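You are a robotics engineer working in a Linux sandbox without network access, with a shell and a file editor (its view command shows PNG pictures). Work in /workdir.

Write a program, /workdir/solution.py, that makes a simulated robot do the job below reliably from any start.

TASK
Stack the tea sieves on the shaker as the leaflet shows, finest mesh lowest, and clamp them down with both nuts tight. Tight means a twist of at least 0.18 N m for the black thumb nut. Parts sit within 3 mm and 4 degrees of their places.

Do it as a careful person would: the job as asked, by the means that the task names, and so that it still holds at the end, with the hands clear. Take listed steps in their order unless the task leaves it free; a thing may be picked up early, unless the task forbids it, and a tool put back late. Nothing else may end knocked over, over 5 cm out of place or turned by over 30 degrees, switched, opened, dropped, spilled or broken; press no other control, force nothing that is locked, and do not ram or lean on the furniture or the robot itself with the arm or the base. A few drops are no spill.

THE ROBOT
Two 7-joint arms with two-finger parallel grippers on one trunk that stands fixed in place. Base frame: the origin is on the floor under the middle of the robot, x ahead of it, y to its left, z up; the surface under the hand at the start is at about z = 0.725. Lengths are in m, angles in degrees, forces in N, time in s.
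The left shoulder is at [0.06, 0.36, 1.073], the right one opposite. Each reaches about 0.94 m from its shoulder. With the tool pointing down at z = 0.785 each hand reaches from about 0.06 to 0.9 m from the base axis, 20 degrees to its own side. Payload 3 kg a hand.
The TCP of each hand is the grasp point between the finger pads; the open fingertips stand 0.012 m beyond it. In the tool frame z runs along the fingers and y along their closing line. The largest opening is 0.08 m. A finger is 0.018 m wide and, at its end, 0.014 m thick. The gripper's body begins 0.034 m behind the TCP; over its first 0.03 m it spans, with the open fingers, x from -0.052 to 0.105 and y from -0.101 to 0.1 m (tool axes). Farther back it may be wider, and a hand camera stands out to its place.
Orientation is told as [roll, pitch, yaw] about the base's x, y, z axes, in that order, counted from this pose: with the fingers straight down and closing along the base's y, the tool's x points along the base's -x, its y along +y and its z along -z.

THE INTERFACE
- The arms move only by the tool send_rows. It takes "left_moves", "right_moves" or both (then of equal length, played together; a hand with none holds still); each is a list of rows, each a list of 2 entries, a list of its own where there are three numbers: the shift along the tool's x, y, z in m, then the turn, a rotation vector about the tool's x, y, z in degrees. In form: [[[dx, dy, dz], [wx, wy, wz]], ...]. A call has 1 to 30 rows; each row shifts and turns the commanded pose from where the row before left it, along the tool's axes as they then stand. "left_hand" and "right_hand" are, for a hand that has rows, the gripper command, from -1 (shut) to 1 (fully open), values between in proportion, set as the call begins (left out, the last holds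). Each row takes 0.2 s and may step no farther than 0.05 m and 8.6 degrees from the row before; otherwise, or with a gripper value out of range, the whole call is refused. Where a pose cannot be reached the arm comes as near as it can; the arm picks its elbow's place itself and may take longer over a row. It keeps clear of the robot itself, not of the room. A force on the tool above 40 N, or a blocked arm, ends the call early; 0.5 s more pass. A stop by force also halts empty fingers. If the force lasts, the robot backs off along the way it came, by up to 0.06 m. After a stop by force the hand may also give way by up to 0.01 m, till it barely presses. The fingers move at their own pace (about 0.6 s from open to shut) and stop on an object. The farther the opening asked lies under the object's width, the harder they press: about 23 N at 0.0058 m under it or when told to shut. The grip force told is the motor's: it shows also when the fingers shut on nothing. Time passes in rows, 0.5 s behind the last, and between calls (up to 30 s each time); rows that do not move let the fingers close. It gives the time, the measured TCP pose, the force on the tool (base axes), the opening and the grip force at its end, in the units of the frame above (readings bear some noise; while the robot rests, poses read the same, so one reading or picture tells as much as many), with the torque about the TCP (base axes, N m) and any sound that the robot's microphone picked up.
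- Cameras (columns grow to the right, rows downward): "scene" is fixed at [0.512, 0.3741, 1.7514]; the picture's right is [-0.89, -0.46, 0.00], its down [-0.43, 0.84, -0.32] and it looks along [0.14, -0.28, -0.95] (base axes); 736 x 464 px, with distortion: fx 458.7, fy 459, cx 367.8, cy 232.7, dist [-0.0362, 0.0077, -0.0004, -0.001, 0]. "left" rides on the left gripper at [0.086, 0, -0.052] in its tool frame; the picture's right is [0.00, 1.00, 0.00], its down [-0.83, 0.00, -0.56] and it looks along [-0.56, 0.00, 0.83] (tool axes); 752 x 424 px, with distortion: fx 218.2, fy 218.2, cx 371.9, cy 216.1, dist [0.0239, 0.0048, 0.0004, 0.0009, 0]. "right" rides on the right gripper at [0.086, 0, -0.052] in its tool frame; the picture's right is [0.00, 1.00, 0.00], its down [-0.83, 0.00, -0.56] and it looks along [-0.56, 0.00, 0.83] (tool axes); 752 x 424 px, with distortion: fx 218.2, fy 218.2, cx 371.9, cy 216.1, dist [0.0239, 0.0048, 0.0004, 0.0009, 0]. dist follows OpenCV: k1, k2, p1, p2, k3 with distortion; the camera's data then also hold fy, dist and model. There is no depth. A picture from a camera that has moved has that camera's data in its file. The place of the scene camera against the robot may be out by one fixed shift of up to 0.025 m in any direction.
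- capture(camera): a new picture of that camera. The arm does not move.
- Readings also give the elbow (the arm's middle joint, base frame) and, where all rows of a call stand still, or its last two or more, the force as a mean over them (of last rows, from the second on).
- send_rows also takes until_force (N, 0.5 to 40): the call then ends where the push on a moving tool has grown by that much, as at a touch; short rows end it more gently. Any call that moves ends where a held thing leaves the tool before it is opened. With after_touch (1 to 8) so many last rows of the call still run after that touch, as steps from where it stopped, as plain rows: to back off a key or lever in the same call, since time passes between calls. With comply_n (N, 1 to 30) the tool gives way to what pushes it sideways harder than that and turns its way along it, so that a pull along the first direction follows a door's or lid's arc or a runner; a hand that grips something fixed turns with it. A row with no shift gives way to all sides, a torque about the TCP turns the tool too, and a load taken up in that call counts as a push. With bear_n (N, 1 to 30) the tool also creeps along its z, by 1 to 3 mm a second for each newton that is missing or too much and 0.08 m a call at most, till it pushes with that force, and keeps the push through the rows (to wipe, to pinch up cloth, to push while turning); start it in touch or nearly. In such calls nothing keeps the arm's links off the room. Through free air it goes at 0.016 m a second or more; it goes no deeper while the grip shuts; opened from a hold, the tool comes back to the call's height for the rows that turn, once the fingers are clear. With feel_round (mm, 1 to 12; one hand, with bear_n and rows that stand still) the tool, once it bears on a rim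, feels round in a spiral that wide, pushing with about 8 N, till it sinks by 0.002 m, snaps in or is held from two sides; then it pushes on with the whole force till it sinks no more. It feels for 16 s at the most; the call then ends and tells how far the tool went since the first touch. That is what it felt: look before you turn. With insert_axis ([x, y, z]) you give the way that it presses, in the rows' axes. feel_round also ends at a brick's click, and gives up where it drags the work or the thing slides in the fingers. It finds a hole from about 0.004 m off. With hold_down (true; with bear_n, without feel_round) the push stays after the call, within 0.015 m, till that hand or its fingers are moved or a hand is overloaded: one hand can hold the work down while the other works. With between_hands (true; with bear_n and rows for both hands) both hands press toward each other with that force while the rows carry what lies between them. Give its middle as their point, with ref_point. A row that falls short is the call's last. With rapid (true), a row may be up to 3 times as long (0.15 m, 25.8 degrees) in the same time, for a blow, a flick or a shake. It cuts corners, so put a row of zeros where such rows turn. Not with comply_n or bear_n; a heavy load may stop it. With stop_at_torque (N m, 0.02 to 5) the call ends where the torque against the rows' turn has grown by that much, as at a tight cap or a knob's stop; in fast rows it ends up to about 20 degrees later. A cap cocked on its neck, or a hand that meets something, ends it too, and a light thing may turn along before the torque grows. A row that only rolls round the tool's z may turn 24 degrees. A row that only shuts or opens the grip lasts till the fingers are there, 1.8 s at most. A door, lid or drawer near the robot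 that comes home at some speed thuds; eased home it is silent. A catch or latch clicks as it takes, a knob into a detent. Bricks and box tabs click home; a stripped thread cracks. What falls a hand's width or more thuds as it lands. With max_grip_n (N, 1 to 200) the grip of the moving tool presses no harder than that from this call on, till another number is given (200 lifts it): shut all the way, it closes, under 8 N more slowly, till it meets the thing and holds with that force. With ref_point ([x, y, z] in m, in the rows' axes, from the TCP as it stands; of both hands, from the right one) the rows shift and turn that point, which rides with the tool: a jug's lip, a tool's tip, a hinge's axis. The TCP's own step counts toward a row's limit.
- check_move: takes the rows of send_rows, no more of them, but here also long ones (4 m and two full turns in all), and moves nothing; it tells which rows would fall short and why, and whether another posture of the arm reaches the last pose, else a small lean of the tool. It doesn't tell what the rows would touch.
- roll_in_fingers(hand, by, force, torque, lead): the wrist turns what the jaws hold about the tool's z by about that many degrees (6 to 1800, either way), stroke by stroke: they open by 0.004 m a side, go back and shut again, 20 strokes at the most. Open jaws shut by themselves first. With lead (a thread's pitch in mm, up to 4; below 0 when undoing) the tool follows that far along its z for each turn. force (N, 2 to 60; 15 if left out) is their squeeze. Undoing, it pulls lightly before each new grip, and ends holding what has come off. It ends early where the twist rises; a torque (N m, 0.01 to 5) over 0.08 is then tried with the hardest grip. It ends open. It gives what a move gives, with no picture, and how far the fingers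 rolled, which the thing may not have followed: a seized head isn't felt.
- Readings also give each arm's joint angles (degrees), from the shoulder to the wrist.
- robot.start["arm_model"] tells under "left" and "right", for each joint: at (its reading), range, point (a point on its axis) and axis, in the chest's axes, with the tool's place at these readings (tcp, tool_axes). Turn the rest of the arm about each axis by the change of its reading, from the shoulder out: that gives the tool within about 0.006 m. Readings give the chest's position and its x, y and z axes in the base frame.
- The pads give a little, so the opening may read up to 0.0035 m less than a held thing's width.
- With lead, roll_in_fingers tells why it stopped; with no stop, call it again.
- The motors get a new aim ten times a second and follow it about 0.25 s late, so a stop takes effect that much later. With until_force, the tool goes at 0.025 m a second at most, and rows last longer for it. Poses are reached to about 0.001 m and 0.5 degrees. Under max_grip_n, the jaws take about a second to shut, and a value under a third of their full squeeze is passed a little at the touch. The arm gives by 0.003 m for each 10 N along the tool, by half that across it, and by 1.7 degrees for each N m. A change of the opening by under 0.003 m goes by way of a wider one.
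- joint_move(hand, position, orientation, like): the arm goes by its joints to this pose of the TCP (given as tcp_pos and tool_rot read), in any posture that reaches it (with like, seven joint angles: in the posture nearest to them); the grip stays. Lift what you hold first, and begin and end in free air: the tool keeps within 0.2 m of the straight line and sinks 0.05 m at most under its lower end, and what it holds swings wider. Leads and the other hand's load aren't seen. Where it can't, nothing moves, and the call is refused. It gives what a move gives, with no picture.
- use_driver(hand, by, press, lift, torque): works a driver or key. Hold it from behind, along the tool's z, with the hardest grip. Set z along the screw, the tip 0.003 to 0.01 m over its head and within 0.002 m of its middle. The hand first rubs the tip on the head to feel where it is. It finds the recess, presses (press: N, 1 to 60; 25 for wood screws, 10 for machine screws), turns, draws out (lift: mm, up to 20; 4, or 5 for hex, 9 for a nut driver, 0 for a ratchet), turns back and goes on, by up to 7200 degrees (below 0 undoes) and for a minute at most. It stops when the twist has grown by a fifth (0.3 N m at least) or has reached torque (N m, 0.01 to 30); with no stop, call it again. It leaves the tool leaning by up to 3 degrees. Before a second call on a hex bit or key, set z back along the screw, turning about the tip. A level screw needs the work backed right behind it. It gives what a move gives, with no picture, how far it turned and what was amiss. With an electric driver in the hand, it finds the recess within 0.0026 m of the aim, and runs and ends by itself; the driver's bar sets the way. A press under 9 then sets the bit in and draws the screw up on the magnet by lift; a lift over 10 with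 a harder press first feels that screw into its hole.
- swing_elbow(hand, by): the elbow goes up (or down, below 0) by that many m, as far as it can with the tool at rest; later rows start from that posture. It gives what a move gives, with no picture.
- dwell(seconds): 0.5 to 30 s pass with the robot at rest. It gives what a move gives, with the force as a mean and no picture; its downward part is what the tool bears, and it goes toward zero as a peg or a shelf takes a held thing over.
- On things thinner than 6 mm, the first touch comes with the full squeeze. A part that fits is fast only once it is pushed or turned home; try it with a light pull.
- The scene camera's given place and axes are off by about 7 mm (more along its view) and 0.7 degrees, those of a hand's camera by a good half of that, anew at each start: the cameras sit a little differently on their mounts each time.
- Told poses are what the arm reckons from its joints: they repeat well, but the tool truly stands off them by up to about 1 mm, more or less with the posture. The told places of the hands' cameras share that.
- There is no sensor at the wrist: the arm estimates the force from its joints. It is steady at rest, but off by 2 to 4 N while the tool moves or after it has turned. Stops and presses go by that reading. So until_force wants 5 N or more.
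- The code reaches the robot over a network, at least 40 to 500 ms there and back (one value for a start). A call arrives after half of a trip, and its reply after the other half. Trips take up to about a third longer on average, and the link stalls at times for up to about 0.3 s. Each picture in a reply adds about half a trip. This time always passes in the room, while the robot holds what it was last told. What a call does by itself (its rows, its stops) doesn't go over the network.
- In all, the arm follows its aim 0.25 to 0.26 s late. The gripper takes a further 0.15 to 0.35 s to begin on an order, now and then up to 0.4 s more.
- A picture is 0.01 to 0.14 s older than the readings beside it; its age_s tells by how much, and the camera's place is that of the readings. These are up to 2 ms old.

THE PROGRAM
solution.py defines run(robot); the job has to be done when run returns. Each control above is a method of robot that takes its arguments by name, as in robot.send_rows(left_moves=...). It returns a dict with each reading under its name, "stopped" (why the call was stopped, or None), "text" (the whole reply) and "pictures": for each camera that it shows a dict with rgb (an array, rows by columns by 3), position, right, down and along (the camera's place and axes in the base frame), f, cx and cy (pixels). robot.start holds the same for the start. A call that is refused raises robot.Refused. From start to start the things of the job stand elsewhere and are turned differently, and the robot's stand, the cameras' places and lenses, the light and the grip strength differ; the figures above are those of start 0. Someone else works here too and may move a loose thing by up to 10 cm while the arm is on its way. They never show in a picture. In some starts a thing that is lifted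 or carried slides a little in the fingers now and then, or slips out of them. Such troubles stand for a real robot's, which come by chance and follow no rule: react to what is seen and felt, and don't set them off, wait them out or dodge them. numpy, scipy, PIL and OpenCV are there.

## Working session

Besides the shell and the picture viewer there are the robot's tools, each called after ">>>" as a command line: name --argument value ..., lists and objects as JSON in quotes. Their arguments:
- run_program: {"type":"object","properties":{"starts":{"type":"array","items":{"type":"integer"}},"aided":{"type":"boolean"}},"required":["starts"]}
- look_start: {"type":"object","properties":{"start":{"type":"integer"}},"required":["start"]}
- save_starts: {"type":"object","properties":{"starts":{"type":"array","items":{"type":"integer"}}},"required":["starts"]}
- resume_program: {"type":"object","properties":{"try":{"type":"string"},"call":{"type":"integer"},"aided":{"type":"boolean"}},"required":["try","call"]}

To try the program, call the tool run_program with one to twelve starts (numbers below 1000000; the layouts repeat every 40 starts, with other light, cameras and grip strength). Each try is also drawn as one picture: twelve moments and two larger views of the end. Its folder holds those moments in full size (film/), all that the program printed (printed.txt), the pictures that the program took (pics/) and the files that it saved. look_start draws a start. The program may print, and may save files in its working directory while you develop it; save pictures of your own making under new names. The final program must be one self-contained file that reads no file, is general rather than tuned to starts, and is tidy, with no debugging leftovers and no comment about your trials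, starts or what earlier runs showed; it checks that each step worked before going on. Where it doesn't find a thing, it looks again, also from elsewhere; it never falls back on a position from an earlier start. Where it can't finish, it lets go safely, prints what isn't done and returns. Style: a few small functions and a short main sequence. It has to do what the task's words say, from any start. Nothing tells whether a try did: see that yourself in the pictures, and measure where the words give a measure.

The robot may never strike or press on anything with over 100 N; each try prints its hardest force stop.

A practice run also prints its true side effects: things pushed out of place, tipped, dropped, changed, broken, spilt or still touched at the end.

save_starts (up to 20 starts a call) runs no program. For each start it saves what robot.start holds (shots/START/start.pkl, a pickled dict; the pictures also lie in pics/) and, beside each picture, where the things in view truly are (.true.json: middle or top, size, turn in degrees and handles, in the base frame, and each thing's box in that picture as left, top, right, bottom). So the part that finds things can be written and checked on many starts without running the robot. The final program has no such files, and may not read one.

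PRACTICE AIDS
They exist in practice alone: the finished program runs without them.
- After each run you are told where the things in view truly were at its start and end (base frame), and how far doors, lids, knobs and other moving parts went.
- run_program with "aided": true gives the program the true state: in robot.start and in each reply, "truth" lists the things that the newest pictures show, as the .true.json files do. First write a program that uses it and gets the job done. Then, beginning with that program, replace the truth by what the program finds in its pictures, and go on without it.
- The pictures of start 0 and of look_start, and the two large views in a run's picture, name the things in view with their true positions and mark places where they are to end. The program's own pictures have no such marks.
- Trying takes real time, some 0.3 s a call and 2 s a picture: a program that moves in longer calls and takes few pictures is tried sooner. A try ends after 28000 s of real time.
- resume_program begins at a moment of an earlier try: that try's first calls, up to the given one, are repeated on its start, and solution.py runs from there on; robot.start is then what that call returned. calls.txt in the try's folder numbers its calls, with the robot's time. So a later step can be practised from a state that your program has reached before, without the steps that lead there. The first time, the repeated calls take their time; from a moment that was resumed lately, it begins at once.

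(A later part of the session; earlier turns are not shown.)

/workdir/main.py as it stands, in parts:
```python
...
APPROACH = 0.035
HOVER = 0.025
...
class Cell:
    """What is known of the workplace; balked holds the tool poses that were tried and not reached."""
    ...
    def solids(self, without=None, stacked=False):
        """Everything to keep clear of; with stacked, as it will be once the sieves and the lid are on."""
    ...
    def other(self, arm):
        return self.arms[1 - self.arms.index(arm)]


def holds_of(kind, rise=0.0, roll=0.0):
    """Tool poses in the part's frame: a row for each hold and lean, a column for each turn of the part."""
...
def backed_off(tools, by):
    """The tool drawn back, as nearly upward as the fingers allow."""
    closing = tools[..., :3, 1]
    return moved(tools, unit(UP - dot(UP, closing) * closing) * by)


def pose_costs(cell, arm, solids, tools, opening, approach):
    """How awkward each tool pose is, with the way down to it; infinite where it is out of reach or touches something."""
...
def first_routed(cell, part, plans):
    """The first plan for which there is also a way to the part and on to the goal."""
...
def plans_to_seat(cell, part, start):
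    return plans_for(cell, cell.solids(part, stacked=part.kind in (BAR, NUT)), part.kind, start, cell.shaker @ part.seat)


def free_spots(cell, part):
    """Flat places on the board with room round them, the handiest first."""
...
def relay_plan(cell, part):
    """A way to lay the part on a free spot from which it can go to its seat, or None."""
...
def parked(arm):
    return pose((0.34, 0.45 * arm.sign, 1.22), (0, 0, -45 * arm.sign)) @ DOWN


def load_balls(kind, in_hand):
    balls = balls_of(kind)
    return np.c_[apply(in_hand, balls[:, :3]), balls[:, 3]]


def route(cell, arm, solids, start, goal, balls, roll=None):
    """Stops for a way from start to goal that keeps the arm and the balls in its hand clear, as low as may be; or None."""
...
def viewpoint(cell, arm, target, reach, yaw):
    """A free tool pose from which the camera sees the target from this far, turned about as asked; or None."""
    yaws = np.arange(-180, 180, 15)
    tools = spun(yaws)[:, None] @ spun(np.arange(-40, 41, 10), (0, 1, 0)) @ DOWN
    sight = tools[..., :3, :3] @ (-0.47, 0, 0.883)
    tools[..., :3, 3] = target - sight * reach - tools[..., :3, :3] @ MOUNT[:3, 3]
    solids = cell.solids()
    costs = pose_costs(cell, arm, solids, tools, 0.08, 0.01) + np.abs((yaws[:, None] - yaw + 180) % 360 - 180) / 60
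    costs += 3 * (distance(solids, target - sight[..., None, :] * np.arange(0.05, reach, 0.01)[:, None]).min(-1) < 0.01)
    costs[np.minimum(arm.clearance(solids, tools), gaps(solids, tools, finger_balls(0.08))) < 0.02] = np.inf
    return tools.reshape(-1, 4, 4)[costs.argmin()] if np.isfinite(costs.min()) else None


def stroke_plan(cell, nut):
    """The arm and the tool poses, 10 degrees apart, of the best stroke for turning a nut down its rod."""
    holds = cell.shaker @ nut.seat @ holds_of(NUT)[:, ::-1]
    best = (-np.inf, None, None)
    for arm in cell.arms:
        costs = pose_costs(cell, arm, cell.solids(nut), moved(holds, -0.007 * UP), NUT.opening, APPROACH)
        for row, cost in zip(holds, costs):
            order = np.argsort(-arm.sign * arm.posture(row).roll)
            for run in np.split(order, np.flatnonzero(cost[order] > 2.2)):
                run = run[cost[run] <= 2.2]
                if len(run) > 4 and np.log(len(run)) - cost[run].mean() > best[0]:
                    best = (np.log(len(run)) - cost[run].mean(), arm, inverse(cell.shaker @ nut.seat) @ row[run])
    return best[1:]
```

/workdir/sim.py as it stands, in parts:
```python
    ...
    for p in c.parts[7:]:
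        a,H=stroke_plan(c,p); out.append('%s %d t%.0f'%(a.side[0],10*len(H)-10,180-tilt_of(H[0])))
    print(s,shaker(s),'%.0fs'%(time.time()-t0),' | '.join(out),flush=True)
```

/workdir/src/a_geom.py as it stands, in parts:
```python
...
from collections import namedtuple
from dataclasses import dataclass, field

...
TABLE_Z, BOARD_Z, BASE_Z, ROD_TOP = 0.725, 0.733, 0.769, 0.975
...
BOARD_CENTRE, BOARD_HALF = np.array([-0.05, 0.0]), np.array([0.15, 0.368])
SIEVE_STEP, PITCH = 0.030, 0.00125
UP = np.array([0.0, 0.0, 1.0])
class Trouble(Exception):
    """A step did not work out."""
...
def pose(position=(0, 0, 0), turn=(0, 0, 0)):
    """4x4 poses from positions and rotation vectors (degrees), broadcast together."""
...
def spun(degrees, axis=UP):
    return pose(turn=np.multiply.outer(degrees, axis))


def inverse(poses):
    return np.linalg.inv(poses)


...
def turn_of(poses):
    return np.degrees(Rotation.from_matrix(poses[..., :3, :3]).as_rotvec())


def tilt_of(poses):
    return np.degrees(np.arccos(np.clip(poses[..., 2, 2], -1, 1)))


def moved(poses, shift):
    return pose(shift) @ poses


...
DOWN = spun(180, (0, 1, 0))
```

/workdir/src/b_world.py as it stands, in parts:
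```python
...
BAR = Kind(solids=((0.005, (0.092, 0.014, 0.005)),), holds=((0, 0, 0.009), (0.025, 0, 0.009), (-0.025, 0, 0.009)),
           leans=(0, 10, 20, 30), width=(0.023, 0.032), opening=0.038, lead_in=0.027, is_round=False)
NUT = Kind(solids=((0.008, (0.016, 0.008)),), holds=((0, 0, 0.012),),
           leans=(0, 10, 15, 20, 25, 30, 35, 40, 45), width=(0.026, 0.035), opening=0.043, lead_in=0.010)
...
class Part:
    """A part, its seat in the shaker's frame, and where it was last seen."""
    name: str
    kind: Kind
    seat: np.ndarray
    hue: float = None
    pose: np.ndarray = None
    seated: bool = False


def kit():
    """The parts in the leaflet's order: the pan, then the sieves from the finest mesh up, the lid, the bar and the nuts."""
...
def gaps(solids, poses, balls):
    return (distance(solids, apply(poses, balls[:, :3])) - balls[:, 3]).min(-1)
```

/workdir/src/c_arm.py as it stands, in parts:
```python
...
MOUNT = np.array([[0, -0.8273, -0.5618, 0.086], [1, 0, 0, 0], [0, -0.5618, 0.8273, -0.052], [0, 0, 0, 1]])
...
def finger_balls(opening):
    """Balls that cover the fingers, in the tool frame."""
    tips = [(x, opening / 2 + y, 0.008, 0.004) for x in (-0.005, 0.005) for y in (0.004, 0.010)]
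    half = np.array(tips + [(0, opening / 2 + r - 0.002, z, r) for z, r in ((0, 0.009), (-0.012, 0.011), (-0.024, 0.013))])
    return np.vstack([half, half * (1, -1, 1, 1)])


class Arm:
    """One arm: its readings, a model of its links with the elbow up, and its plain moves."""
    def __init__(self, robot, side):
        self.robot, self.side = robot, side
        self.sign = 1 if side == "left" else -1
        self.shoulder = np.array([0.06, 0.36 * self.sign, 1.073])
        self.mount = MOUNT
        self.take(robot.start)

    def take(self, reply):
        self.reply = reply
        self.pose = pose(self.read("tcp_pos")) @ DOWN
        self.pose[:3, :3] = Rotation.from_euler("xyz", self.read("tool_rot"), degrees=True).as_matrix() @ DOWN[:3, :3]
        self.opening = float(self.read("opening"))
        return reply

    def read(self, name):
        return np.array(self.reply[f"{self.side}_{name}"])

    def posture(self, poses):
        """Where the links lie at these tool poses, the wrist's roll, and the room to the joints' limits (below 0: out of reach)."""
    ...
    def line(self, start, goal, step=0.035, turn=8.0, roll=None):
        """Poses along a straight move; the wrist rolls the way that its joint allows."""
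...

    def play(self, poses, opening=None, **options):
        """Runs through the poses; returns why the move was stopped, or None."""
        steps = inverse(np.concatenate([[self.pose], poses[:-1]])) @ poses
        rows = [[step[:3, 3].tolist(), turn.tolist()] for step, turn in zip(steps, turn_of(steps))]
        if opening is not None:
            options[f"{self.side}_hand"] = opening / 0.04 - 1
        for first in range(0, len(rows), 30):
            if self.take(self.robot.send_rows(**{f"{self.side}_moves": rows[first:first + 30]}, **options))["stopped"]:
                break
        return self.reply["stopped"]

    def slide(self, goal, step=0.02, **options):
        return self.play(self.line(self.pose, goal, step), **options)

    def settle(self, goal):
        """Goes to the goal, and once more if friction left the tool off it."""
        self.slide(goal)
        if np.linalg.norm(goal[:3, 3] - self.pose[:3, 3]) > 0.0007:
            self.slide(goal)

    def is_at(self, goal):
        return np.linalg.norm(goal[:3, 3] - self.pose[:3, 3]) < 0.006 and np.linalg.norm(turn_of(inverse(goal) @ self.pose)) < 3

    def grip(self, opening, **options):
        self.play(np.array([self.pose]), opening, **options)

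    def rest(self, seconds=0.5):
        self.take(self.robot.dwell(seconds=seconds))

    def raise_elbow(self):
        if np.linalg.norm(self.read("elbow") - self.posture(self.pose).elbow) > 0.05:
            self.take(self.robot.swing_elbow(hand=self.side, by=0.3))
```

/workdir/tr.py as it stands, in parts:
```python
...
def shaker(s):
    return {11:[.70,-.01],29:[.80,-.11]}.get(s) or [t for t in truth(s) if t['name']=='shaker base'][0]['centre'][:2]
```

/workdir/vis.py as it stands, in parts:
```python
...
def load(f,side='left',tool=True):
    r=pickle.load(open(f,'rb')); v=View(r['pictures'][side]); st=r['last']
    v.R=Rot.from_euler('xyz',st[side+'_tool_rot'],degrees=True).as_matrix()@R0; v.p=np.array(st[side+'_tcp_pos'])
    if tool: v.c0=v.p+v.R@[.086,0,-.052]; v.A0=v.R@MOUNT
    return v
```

```bash
cd /workdir; python3 - <<'EOF'
import re
s=open('src/c_arm.py').read()
s=s.replace('''        self.mount = MOUNT
        self.take(robot.start)''','''        self.camera_fix = np.eye(4)
        self.load = self.in_hand = None
        self.take(robot.start)''')
s=s.replace('''        self.opening = float(self.read("opening"))
''','''        self.opening, self.roll = float(self.read("opening")), float(self.read("joint angles")[6])
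''')
s=s.replace('''    def play(self, poses, opening=None, **options):
        """Runs through the poses; returns why the move was stopped, or None."""
        steps = inverse(np.concatenate([[self.pose], poses[:-1]])) @ poses''','''    def play(self, poses, opening=None, start=None, **options):
        """Runs through the poses, counted from start or from where the tool is; returns why it was stopped, or None."""
        steps = inverse(np.concatenate([[self.pose if start is None else start], poses[:-1]])) @ poses''')
s=s.replace('''    def rest(self, seconds=0.5):
        self.take(self.robot.dwell(seconds=seconds))
''','''    def press(self, **options):
        """Bears straight down on what is under the tool."""
        self.play(np.array([self.pose] * 3), bear_n=8, insert_axis=(-UP @ self.pose[:3, :3]).tolist(), **options)
''')
open('src/c_arm.py','w').write(s)
s=open('src/d_plan.py').read()
i=s.index('def stroke_plan')
s=s[:i]+'''def stroke_plan(cell, nut):
    """The best stroke for turning a nut down its rod: the arm, the tool's first pose in the nut's frame, and the sweep."""
    holds, best = holds_of(NUT)[:, ::-1], (-np.inf, None, None, 0)
    for arm in cell.arms:
        tools = moved(cell.shaker @ nut.seat @ holds, -0.007 * UP)
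        costs, rolls = pose_costs(cell, arm, cell.solids(nut), tools, NUT.opening, APPROACH), arm.posture(tools).roll
        for row, first in zip(*np.nonzero(costs < 2.2)):
            cost, roll = np.roll(costs[row], -first), np.roll(rolls[row], -first)
            count = np.argmin(np.r_[(cost < 2.2) & (np.abs(np.diff(roll, prepend=roll[0])) < 40), False])
            if count > 8 and np.log(count) - cost[:count].mean() > best[0]:
                best = (np.log(count) - cost[:count].mean(), arm, holds[row, first], 10 * (count - 1))
    if best[1] is None:
        raise Trouble("no hand has room to turn it")
    return best[1:]
'''
s=s.replace("costs = pose_costs(cell, arm, solids, tools, 0.08, 0.01)","costs = pose_costs(cell, arm, solids, tools, arm.opening, 0.01)").replace("gaps(solids, tools, finger_balls(0.08))","gaps(solids, tools, finger_balls(arm.opening))")
open('src/d_plan.py','w').write(s)
s=open('sim.py').read()
s=s.replace("a,H=stroke_plan(c,p); out.append('%s %d t%.0f'%(a.side[0],10*len(H)-10,180-tilt_of(H[0])))","a,H,sw=stroke_plan(c,p); out.append('%s %d t%.0f'%(a.side[0],sw,180-tilt_of(H)))")
open('sim.py','w').write(s)
EOF
cat > src/e_view.py <<'EOF'


# ---------------------------------------------------------------- pictures

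class View:
    """A picture from a hand's camera."""

    def __init__(self, arm):
        self.arm, self.tool, self.opening = arm, arm.pose, arm.opening
        self.picture = arm.robot.capture(camera=arm.side)["pictures"][arm.side]
EOF
cat > src/g_act.py <<'EOF'


# ---------------------------------------------------------------- getting about and looking

def travel(cell, arm, goal, without=None, opening=None):
    """Takes the arm and its load to the goal on a clear way; empty fingers get the opening asked."""
    opening = arm.opening if opening is None else opening
    balls = finger_balls(min(opening, arm.opening))
    if arm.load:
        balls = np.vstack([balls, load_balls(arm.load.kind, arm.in_hand)])
    stops = route(cell, arm, cell.solids(without), arm.pose, goal, balls, arm.roll)
    for stop in stops or ():
        arm.raise_elbow()
        narrower = opening if opening < arm.opening - 0.003 else None
        if arm.play(arm.line(arm.pose, stop, roll=arm.roll), narrower) or not (arm.is_at(stop) or not arm.slide(stop)):
            break
    if not arm.is_at(goal):
        cell.balked.append(goal)
        raise Trouble(arm.reply["stopped"] or "the hand did not get there")
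    if opening > arm.opening + 0.003:
        arm.grip(opening)


def park(cell, arm):
    if not arm.is_at(parked(arm)):
        travel(cell, arm, parked(arm))


def reach(cell, arm, goal, without=None, opening=None):
    park(cell, cell.other(arm))
    travel(cell, arm, goal, without, opening)


def views_of(cell, arm, target, stands):
    """Pictures of the target from those stands (distance, turn of the hand) that the arm can get to."""
    views = []
    for far, yaw in stands:
        tool = viewpoint(cell, arm, target, far, yaw * arm.sign)
        if tool is not None:
            with suppress(Trouble):
                reach(cell, arm, tool)
                views.append(View(arm))
    return views


def overview(arm, ahead, aside):
    """A picture from high above the table."""
    arm.slide(moved(arm.pose, UP * max(1.13 - arm.pose[2, 3], 0)), 0.035)
    arm.slide(pose((ahead, aside * arm.sign, 1.13)) @ DOWN, 0.035)
    return View(arm)


def survey(cell):
    """Finds the shaker, sets both cameras right by it, and finds the leaflet and the parts."""
    views = []
    for ahead, aside in ((0.48, 0.18), (0.62, 0.18), (0.34, 0.25), (0.55, 0.4)):
        views += [overview(arm, ahead, aside) for arm in cell.arms]
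        cell.shaker = find_shaker(views)
        if cell.shaker is not None:
            break
    else:
        raise Trouble("the shaker is not in sight")
    cell.leaflet = find_leaflet(cell, views)
    for part in cell.parts:
        part.pose = find_part(cell, part, views)
    for arm in cell.arms:
        views += views_of(cell, arm, cell.shaker[:3, 3], ((0.34, 45), (0.24, -45), (0.34, -135), (0.24, 135)))
    calibrate(cell, views)
    cell.leaflet = find_leaflet(cell, views)
    for part in cell.parts:
        part.pose = find_part(cell, part, views)


def search(cell, part):
    """Looks for a part that is not where it was: first round its last place, then over the whole table."""
    places = [] if part.pose is None else [part.pose[:2, 3]]
    places += [cell.shaker[:2, 3] + offset for offset in ((-0.15, 0.25), (-0.15, -0.25), (0.05, 0.3), (0.05, -0.25), (-0.15, 0))]
    part.pose = None
    for x, y in places:
        arm = cell.arms[int(y < 0)]
        views = views_of(cell, arm, np.array([x, y, BOARD_Z]), ((0.34, 0), (0.34, -90)))
        part.pose = find_part(cell, part, views)
        if part.pose is not None:
            return
    raise Trouble("it is not in sight")


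# ---------------------------------------------------------------- carrying

def differs(a, b, shift, turn):
    return np.linalg.norm(a[:3, 3] - b[:3, 3]) > shift or np.linalg.norm(turn_of(inverse(a) @ b)) > turn


def aligned(kind, goal, at):
    """The goal, turned about its axis as far as the part's shape allows to match the part's pose."""
    offset = inverse(goal) @ at
    yaw = np.degrees(np.arctan2(offset[1, 0] - offset[0, 1], offset[0, 0] + offset[1, 1]))
    return goal @ spun(yaw if kind.is_round else 180 * round(yaw / 180))


def pick(cell, part, plan):
    """Goes to the part, looks whether it is still there, grips it and lifts it."""
    arm, kind, expected = plan.arm, part.kind, part.pose
    reach(cell, arm, backed_off(plan.pick, APPROACH), opening=kind.opening)
    seen = spot(cell, part, View(arm))
    if seen is None or differs(seen, expected, 0.008, 8):
        raise Trouble("it is not where it was")
    part.pose, tool = seen, seen @ inverse(expected) @ plan.pick
    arm.slide(backed_off(tool, 0.025))
    arm.slide(tool, 0.005, until_force=10)
    if np.linalg.norm(arm.pose[:3, 3] - tool[:3, 3]) > 0.003:
        cell.balked.append(plan.pick)
        raise Trouble("the fingers met something on the way down")
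    arm.grip(0)
    if not kind.width[0] < arm.opening < kind.width[1]:
        raise Trouble("the fingers did not close on it")
    arm.load, arm.in_hand = part, inverse(arm.pose) @ part.pose
    arm.slide(backed_off(arm.pose, APPROACH), 0.012)
    check_load(cell, arm)


def check_load(cell, arm):
    """Makes sure that the part is in the hand, and measures how it sits there; returns the picture."""
    part, view = arm.load, View(arm)
    seen = spot_held(cell, part, view) if arm.opening > part.kind.width[0] else None
    if seen is None:
        raise Trouble("it is not in the hand as it should be")
    part.pose, arm.in_hand = seen, inverse(view.tool) @ seen
    return view


def tool_for(arm, goal, near):
    """The tool's pose that brings the load to the goal, turned about as the pose near is."""
    return aligned(arm.load.kind, goal, near @ arm.in_hand) @ inverse(arm.in_hand)


def lower(arm, place, lead_in):
    """Lowers the load until it bears, feeling for the way in if it stops short; returns whether it is down."""
    def is_down():
        return arm.pose[2, 3] - place[2, 3] < 0.003

    arm.settle(moved(place, UP * (lead_in + 0.004)))
    arm.slide(moved(place, -0.004 * UP), 0.004, until_force=6)
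    if not is_down():
        arm.press()
    if not is_down():
        arm.press(feel_round=4)
    return is_down()


def release(arm):
    part, arm.load = arm.load, None
    part.pose = arm.pose @ arm.in_hand
    arm.grip(part.kind.opening)
    arm.slide(backed_off(arm.pose, APPROACH))


def put(cell, arm, goal, place):
    """Carries the load to the goal, lines it up by sight, sets it down and looks where it came to rest."""
    part, kind, on_shaker = arm.load, arm.load.kind, inverse(cell.shaker) @ goal
    for _ in range(3):
        reach(cell, arm, moved(tool_for(arm, cell.shaker @ on_shaker, place), UP * (kind.lead_in + HOVER)), part)
        track_shaker(cell, check_load(cell, arm))
        if lower(arm, tool_for(arm, cell.shaker @ on_shaker, place), kind.lead_in):
            break
        arm.slide(moved(arm.pose, UP * HOVER))
    else:
        raise Trouble("it does not go down into its place")
    release(arm)
    view = View(arm)
    track_shaker(cell, view)
    seen = spot(cell, part, view)
    if seen is None:
        raise Trouble("it is not where it was set down")
    part.pose = seen


def let_go(cell, arm):
    """Frees the hand: a part that it still holds is laid on a free spot."""
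    part = arm.load
    if part and arm.opening > part.kind.width[0]:
        part.pose = arm.pose @ arm.in_hand
        for goal in free_spots(cell, part)[:60]:
            tools = goal @ spun(np.arange(0, 360, 10 if part.kind.is_round else 180)) @ inverse(arm.in_hand)
            costs = pose_costs(cell, arm, cell.solids(part), tools, part.kind.opening, APPROACH)
            if costs.min() < 3:
                with suppress(Trouble):
                    reach(cell, arm, moved(tools[costs.argmin()], UP * APPROACH), part)
                    break
        arm.slide(moved(arm.pose, UP * (TABLE_Z - 0.005 - (arm.pose @ arm.in_hand)[2, 3])), 0.005, until_force=6)
    if part:
        release(arm)
    elif not arm.is_at(parked(arm)):
        arm.grip(min(arm.opening + 0.012, 0.08))
        arm.slide(backed_off(arm.pose, APPROACH))


def lay_ready(cell, part):
    """Moves a part to a flat, free spot if it lies askew or will be out of reach beside the full stack."""
    if tilt_of(part.pose) > 4 or not plans_to_seat(cell, part, part.pose):
        plan = relay_plan(cell, part)
        if plan:
            pick(cell, part, plan)
            put(cell, plan.arm, plan.goal, plan.place)


def is_seated(cell, part):
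    return not differs(aligned(part.kind, cell.shaker @ part.seat, part.pose), part.pose, 0.004, 10 if part.kind is NUT else 3)


def seat(cell, part):
    """Brings a part to its seat, by way of a free spot if one hand cannot do it at one go."""
    for _ in range(3):
        if is_seated(cell, part):
            part.pose, part.seated = cell.shaker @ part.seat, True
            return
        plan = first_routed(cell, part, plans_to_seat(cell, part, part.pose)) or relay_plan(cell, part)
        if plan is None:
            raise Trouble("no hand can take it to its place")
        pick(cell, part, plan)
        put(cell, plan.arm, plan.goal, plan.place)
    raise Trouble("it does not sit right")


# ---------------------------------------------------------------- the nuts

NEAR_BAR, LEAST_TIGHT, MOST_TURN = 1900, 2400, 4300


def arc(axis, hold, first, last, step, sunk, fall=PITCH / 360):
    """Tool poses for turning clockwise about the axis from one angle to another, going down with the thread."""
    angles = np.linspace(first, last, int(abs(last - first) / step) + 2)
    return moved(axis @ spun(-angles) @ hold, np.outer(np.minimum(sunk + (angles - first) * fall, 0.0078), -UP))


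def slips(arm, axis, hold, first, sunk):
    """Turns on in short steps. Once the nut is tight, its corners pass under the pads and work the jaws open and shut."""
    poses, openings = arc(axis, hold, first, first + 70, 8, sunk), [arm.opening]
    for start, goal in zip(poses, poses[1:]):
        if arm.play(np.array([goal]), start=start):
            raise Trouble(arm.reply["stopped"])
        openings.append(arm.opening)
    changes = np.diff(openings)
    return min(changes[changes > 0].sum(), -changes[changes < 0].sum()) > 0.0006


def turn_nut(cell, nut, until_tight):
    """Turns a nut down, stroke by stroke: to just above the bar, or until it is tight."""
    arm, hold, sweep = stroke_plan(cell, nut)
    axis, step = cell.shaker @ nut.seat, 16 if tilt_of(hold) > 179.5 else 8
    reach(cell, arm, backed_off(axis @ hold, APPROACH), opening=NUT.opening)
    track_shaker(cell, View(arm))
    axis, first, tight = cell.shaker @ nut.seat, 0, False
    while not tight if until_tight else nut.turned < NEAR_BAR:
        if nut.turned > MOST_TURN:
            raise Trouble("it does not get tight")
        sunk, feeling = nut.turned * PITCH / 360, until_tight and nut.turned + sweep > LEAST_TIGHT
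        last = sweep - 70 * feeling if until_tight else min(sweep, NEAR_BAR - nut.turned)
        back = arc(axis, hold, first, 0, 1.4 * step if step > 8 else step, sunk, 0)
        if (arm.play(back) if first else arm.slide(back[-1], 0.005, until_force=10)):
            raise Trouble("the fingers met something beside the nut")
        arm.settle(back[-1])
        arm.grip(0)
        if not NUT.width[0] < arm.opening < NUT.width[1]:
            raise Trouble("the fingers did not close on it")
        if arm.play(arc(axis, hold, 0, last, step, sunk)[1:], start=back[-1]):
            raise Trouble(arm.reply["stopped"])
        tight = feeling and slips(arm, axis, hold, last, sunk + last * PITCH / 360)
        first = last + 70 * feeling
        nut.turned += first
        arm.grip(NUT.opening)
    arm.slide(backed_off(arm.pose, APPROACH))
    nut.tight = tight


def run_down(cell, nut):
    turn_nut(cell, nut, until_tight=False)


def tighten(cell, nut):
    turn_nut(cell, nut, until_tight=True)


# ---------------------------------------------------------------- the job

def persist(cell, step, part):
    """Does a step; after a trouble the hands are freed, the part is looked for anew, and the step is tried again."""
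    for attempt in range(6):
        try:
            if not part.seated and (attempt or part.pose is None):
                search(cell, part)
            return step(cell, part)
        except Trouble as trouble:
            print(f"{part.name}: {trouble}")
            for arm in cell.arms:
                let_go(cell, arm)
    raise Trouble(f"gave up on the {part.name}")


def run(robot):
    cell = Cell(robot, [Arm(robot, "left"), Arm(robot, "right")])
    *stack, bar, left_nut, right_nut = cell.parts
    try:
        survey(cell)
        for part in (right_nut, left_nut, bar):
            persist(cell, lay_ready, part)
        for part in (*stack, bar):
            persist(cell, seat, part)
        for nut in (left_nut, right_nut):
            persist(cell, seat, nut)
            persist(cell, run_down, nut)
        for nut in (right_nut, left_nut, right_nut):
            persist(cell, tighten, nut)
        print("Done: the sieves are stacked and both nuts are tight.")
    except Trouble as trouble:
        undone = [part.name for part in cell.parts if not part.seated or part.kind is NUT and not part.tight]
        print(f"Not done ({trouble}):", ", ".join(undone))
    for arm in cell.arms:
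        with suppress(Trouble):
            park(cell, arm)
EOF
python3 - <<'EOF'
s=open('/workdir/src/a_geom.py').read()
s=s.replace("from dataclasses","from contextlib import suppress\nfrom dataclasses")
open('/workdir/src/a_geom.py','w').write(s)
s=open('/workdir/src/b_world.py').read()
s=s.replace("    seated: bool = False\n","    seated: bool = False\n    turned: float = 0.0\n    tight: bool = False\n")
open('/workdir/src/b_world.py','w').write(s)
EOF
cat > dev.py <<'EOF'
"""logging and truth stand-ins"""
import sys,time,pickle,functools,os
import main
from main import *
np.set_printoptions(precision=4,suppress=True,linewidth=200)
class Tap:
    def __init__(s,robot):
        s.r=robot; s.start=robot.start; s.Refused=robot.Refused; s.n=0; s.t=0; s.last=None; s.t0=time.time(); s.pics=0
    def __getattr__(s,k):
        f=getattr(s.r,k)
        def g(**kw):
            rep=f(**kw); s.n+=1; s.t=rep.get('t',s.t); s.last=rep
            if rep.get('stopped'): log('  STOP',k,rep['stopped'])
            for l in rep['text'].split('\n'):
                if k!='capture' and l and not l.startswith(('left_','right_','chest','t:','left j','right j')): log('  TXT',l[:200])
            return rep
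        return g
TAP=None; CELL=None; STACK=[]
def log(*a): print('[%d t%.0f r%.0f]'%(TAP.n,TAP.t,time.time()-TAP.t0),*a,flush=True)
def rpy(P): return np.round(turn_of(P),1)
def wrap(name,show=None):
    f=getattr(main,name)
    @functools.wraps(f)
    def g(*a,**k):
        STACK.append(name); t=time.process_time()
        try:
            r=f(*a,**k)
            if show: log(name,show(r,*a,**k),'cpu %.1f'%(time.process_time()-t))
            return r
        finally: STACK.pop()
    setattr(main,name,g)
def desc(pl): return pl and '%s c%.1f t%.0f/%.0f goal %s'%(pl.arm.side[0],pl.cost,180-tilt_of(pl.pick),180-tilt_of(pl.place),pl.goal[:3,3].round(3))
def ps(P): return None if P is None else '%s tilt %.1f'%(P[:3,3],tilt_of(P))
def install(robot):
    global TAP
    TAP=Tap(robot)
    C=main.Cell
    def mk(*a,**k):
        global CELL
        CELL=C(*a,**k); return CELL
    main.Cell=mk
    init=View.__init__
    def vinit(s,arm,*a):
        init(s,arm,*a); s.truth=TAP.last.get('truth'); s.no=TAP.pics; TAP.pics+=1
        d=dict(side=arm.side,tool=s.tool,opening=s.opening,picture=s.picture,truth=s.truth,where=list(STACK),load=arm.load and arm.load.name,in_hand=arm.in_hand,
               parts={p.name:(p.pose,p.seated) for p in CELL.parts},shaker=CELL.shaker,leaflet=CELL.leaflet,fix=arm.camera_fix,call=TAP.n,now=NOW[0])
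        pickle.dump(d,open('v%03d.pkl'%s.no,'wb'))
    View.__init__=vinit
    for n in ('survey','search','put','views_of','overview','check_load','turn_nut','let_go'): wrap(n)
    wrap('pick',lambda r,c,p,pl:'%s %s opening %.4f'%(p.name,desc(pl),pl.arm.opening))
    wrap('lower',lambda r,arm,place,l:'%s off %s F %s'%(r,(arm.pose-place)[:3,3]*1e3,arm.read('ft_force')))
    wrap('relay_plan',lambda r,c,p:'%s %s'%(p.name,desc(r)))
    wrap('stroke_plan',lambda r,c,p:'%s %s lean %.0f sweep %d'%(p.name,r[0].side,180-tilt_of(r[1]),r[2]))
    wrap('slips',lambda r,arm,*a:'%s %s'%(r,OPEN[-10:]))
    take=Arm.take
    def tk(s,rep):
        r=take(s,rep); OPEN.append(round(s.opening*1e4)); return r
    Arm.take=tk
    pers=main.persist
    def p2(cell,step,part):
        NOW[0]=part.name; log('==',step.__name__,part.name); pickle.dump(state(cell),open('state_%d.pkl'%TAP.n,'wb')); return pers(cell,step,part)
    main.persist=p2
    return TAP
OPEN=[]; NOW=[None]
def state(c): return dict(shaker=c.shaker,leaflet=c.leaflet,parts=[(p.pose,p.seated,p.turned) for p in c.parts],fix=[a.camera_fix for a in c.arms])
NAMES={'pan':'sieve pan','lid':'sieve lid','left nut':'black thumb nut','right nut':'black thumb nut'}
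def things(views,name): return [t for v in views for t in v.truth if t['name']==NAMES.get(name,name)]
def true_pose(kind,t,sh):
    h=t['size'][2]; tilt=t['tilt'] if t['tilt']<90 else 180-t['tilt']
    P=pose(t['centre'])
    if tilt>=1:
        q=np.array(t['centre'][:2])-sh-BOARD_CENTRE; o=np.abs(q)-BOARD_HALF; d=np.zeros(3)
        if kind is BAR: d[0]=np.sign(q[0])
        else: k=np.argmax(o); d[k]=np.sign(q[k])
        P=P@pose(turn=np.cross(UP,d)*tilt)
    return P@spun(t['yaw'])@pose((0,0,-h/2))
def use_truth():
    def find_shaker(views):
        for t in things(views,'shaker base'): return pose((*t['centre'][:2],BASE_Z))@spun((t['yaw']+180)%180-90)
    def find_leaflet(c,views):
        for t in things(views,'sieve leaflet'): return pose(t['centre'],(0,0,t['yaw']+90))@spun(35,(0,1,0))
        return pose((c.shaker[0,3]+.25,c.shaker[1,3],.858))@spun(35,(0,1,0))
    def find_part(c,p,views):
        for t in sorted(things(views,p.name),key=lambda t:-t['centre'][1]):
            P=true_pose(p.kind,t,c.shaker[:2,3])
            if p.kind is NUT and any(o is not p and o.kind is NUT and o.pose is not None and np.linalg.norm((o.pose-P)[:3,3])<.02 for o in c.parts): continue
            log('find',p.name,t['centre'],t['tilt']); return P
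    def near(c,p,view,guess):
        T=sorted(things([view],p.name),key=lambda t:np.linalg.norm(t['centre']-guess[:3,3]))
        if not T: log('not listed',p.name); return guess
        t=T[0]; P=guess.copy(); h=t['size'][2]
        if not p.kind.is_round:
            yaw=np.degrees(np.arctan2(P[1,0],P[0,0])); P[:3,:3]=spun((t['yaw']-yaw+90)%180-90)[:3,:3]@P[:3,:3]
        P[:3,3]=t['centre']-P[:3,2]*h/2
        log('near',p.name,'shift',((P-guess)[:3,3]*1e3).round(1),'tilt true',t['tilt'],'guess %.1f'%tilt_of(guess),t['centre'])
        return P if np.linalg.norm((P-guess)[:3,3])<.02 else None
    def track(c,view):
        P=find_shaker([view])
        if P is not None: c.shaker=P
    main.find_shaker=find_shaker; main.find_leaflet=find_leaflet; main.find_part=find_part; main.calibrate=lambda c,v:None; main.track_shaker=track
    main.spot=lambda c,p,v:near(c,p,v,p.pose); main.spot_held=lambda c,p,v:near(c,p,v,v.tool@v.arm.in_hand)
EOF
cat > solution.py <<'EOF'
import sys; sys.path.insert(0,'/workdir')
import main, dev
def run(robot):
    tap=dev.install(robot); dev.use_truth(); main.run(tap)
EOF
./build.sh; python3 sim.py 0 1 5 6 29
```

```text
0 [0.8, 0.04] 5s rig RELAY l c0.7 t2/10[-0.15  0.12] | pan r c1.9 t10/10 | blu r c1.7 t0/0 | cla l c3.8 t20/20 | l 280 t0 | r 130 t20
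1 [0.6, -0.06] 5s lef RELAY l c1.9 t17/10[-0.15 -0.  ] | cla RELAY l c0.7 t14/0[-0.17  0.16] | l 280 t0 | r 280 t0
5 [0.6, 0.24] 4s rig RELAY l c3.0 t15/25[-0.13 -0.04] | cla l c1.7 t10/10 | l 280 t0 | l 270 t0
6 [0.6, 0.04] 3s cla RELAY l c2.1 t10/0[-0.17 -0.  ] | cla l c1.6 t0/0 | rig l c1.6 t25/25 | l 280 t0 | l 280 t0
29 [0.8, -0.11] 1s gre l c3.6 t26/30 | yel l c3.0 t20/20 | cla r c4.7 t20/20 | lef l c3.7 t30/30 | rig r c2.4 t10/10 | r 120 t20 | r 280 t0
```

>>> run_program --starts '[1]' --aided true

```text
start 1: the program ran to its end; ended at 646 s after 409 calls; force stops 1, the hardest at 40 N; side effects: none; picture: runs/019_start1/film.png
truly, at the start (base frame, m): sieve pan middle [0.475, -0.37, 0.752], turned -90.0 degrees; blue sieve middle [0.62, -0.37, 0.752], turned -90.0 degrees; green sieve middle [0.72, 0.242, 0.75], turned -90.0 degrees; yellow sieve middle [0.4, 0.27, 0.75], turned 133.0 degrees; red sieve middle [0.62, -0.24, 0.752], turned -90.0 degrees; sieve lid middle [0.475, -0.235, 0.747], turned -90.0 degrees; clamp bar middle [0.395, -0.033, 0.737], turned 81.0 degrees; black thumb nut middle [0.712, 0.13, 0.734], turned -82.0 degrees; black thumb nut middle [0.575, 0.388, 0.733], turned -3.0 degrees; shaker base middle [0.6, -0.06, 0.854], turned -90.0 degrees; sieve set board middle [0.55, -0.06, 0.729], turned -90.0 degrees; sieve leaflet middle [0.889, -0.063, 0.858], turned -99.0 degrees
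truly, at the end (base frame, m): sieve pan middle [0.6, -0.061, 0.788], turned -21.0 degrees; blue sieve middle [0.6, -0.061, 0.818], turned -63.0 degrees; green sieve middle [0.6, -0.06, 0.848], turned -120.0 degrees; yellow sieve middle [0.6, -0.061, 0.878], turned 91.0 degrees; red sieve middle [0.601, -0.061, 0.908], turned -82.0 degrees; sieve lid middle [0.6, -0.061, 0.933], turned -90.0 degrees; clamp bar middle [0.6, -0.061, 0.953], turned 89.0 degrees; black thumb nut middle [0.599, -0.136, 0.965], turned -13.0 degrees; black thumb nut middle [0.6, 0.016, 0.966], turned -20.0 degrees
 at 40 N
[376 t596 r1121]   TXT stops so far: 1, the hardest at 40 N
[377 t599 r1135]   TXT stops so far: 1, the hardest at 40 N
[378 t600 r1139]   TXT stops so far: 1, the hardest at 40 N
[379 t600 r1143]   TXT stops so far: 1, the hardest at 40 N
[380 t601 r1146]   TXT stops so far: 1, the hardest at 40 N
[381 t602 r1149]   TXT stops so far: 1, the hardest at 40 N
[382 t603 r1152]   TXT stops so far: 1, the hardest at 40 N
[383 t604 r1155]   TXT stops so far: 1, the hardest at 40 N
[384 t605 r1159]   TXT stops so far: 1, the hardest at 40 N
[385 t605 r1163]   TXT stops so far: 1, the hardest at 40 N
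[386 t606 r1167]   TXT stops so far: 1, the hardest at 40 N
[386 t606 r1167] slips True [313, 307, 302, 310, 313, 310, 302, 307, 313, 316] cpu 0.0
[387 t607 r1170]   TXT stops so far: 1, the hardest at 40 N
[388 t608 r1171]   TXT stops so far: 1, the hardest at 40 N
[388 t608 r1171] == tighten right nut
[388 t608 r1171] stroke_plan right nut right lean 0 sweep 280 cpu 0.1
[389 t611 r1172]   TXT left hand out of reach, approached as far as the arm can: row 1
[389 t611 r1172]   TXT stops so far: 1, the hardest at 40 N
[390 t616 r1178]   TXT stops so far: 1, the hardest at 40 N
[391 t617 r1180]   TXT right hand out of reach, approached as far as the arm can: row 1
[391 t617 r1180]   TXT stops so far: 1, the hardest at 40 N
[392 t623 r1184]   TXT stops so far: 1, the hardest at 40 N
[394 t626 r1188]   TXT stops so far: 1, the hardest at 40 N
[395 t626 r1190]   TXT stops so far: 1, the hardest at 40 N
[396 t628 r1195]   TXT stops so far: 1, the hardest at 40 N
[397 t631 r1208]   TXT stops so far: 1, the hardest at 40 N
[398 t632 r1212]   TXT stops so far: 1, the hardest at 40 N
[399 t633 r1215]   TXT stops so far: 1, the hardest at 40 N
[400 t634 r1218]   TXT stops so far: 1, the hardest at 40 N
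[401 t635 r1221]   TXT stops so far: 1, the hardest at 40 N
[402 t636 r1224]   TXT stops so far: 1, the hardest at 40 N
[403 t636 r1227]   TXT stops so far: 1, the hardest at 40 N
[404 t637 r1230]   TXT stops so far: 1, the hardest at 40 N
[405 t638 r1233]   TXT stops so far: 1, the hardest at 40 N
[406 t639 r1236]   TXT stops so far: 1, the hardest at 40 N
[406 t639 r1236] slips True [313, 307, 304, 313, 316, 310, 302, 307, 313, 316] cpu 0.0
[407 t641 r1240]   TXT stops so far: 1, the hardest at 40 N
[408 t642 r1241]   TXT stops so far: 1, the hardest at 40 N
Done: the sieves are stacked and both nuts are tight.
[409 t646 r1244]   TXT stops so far: 1, the hardest at 40 N
```

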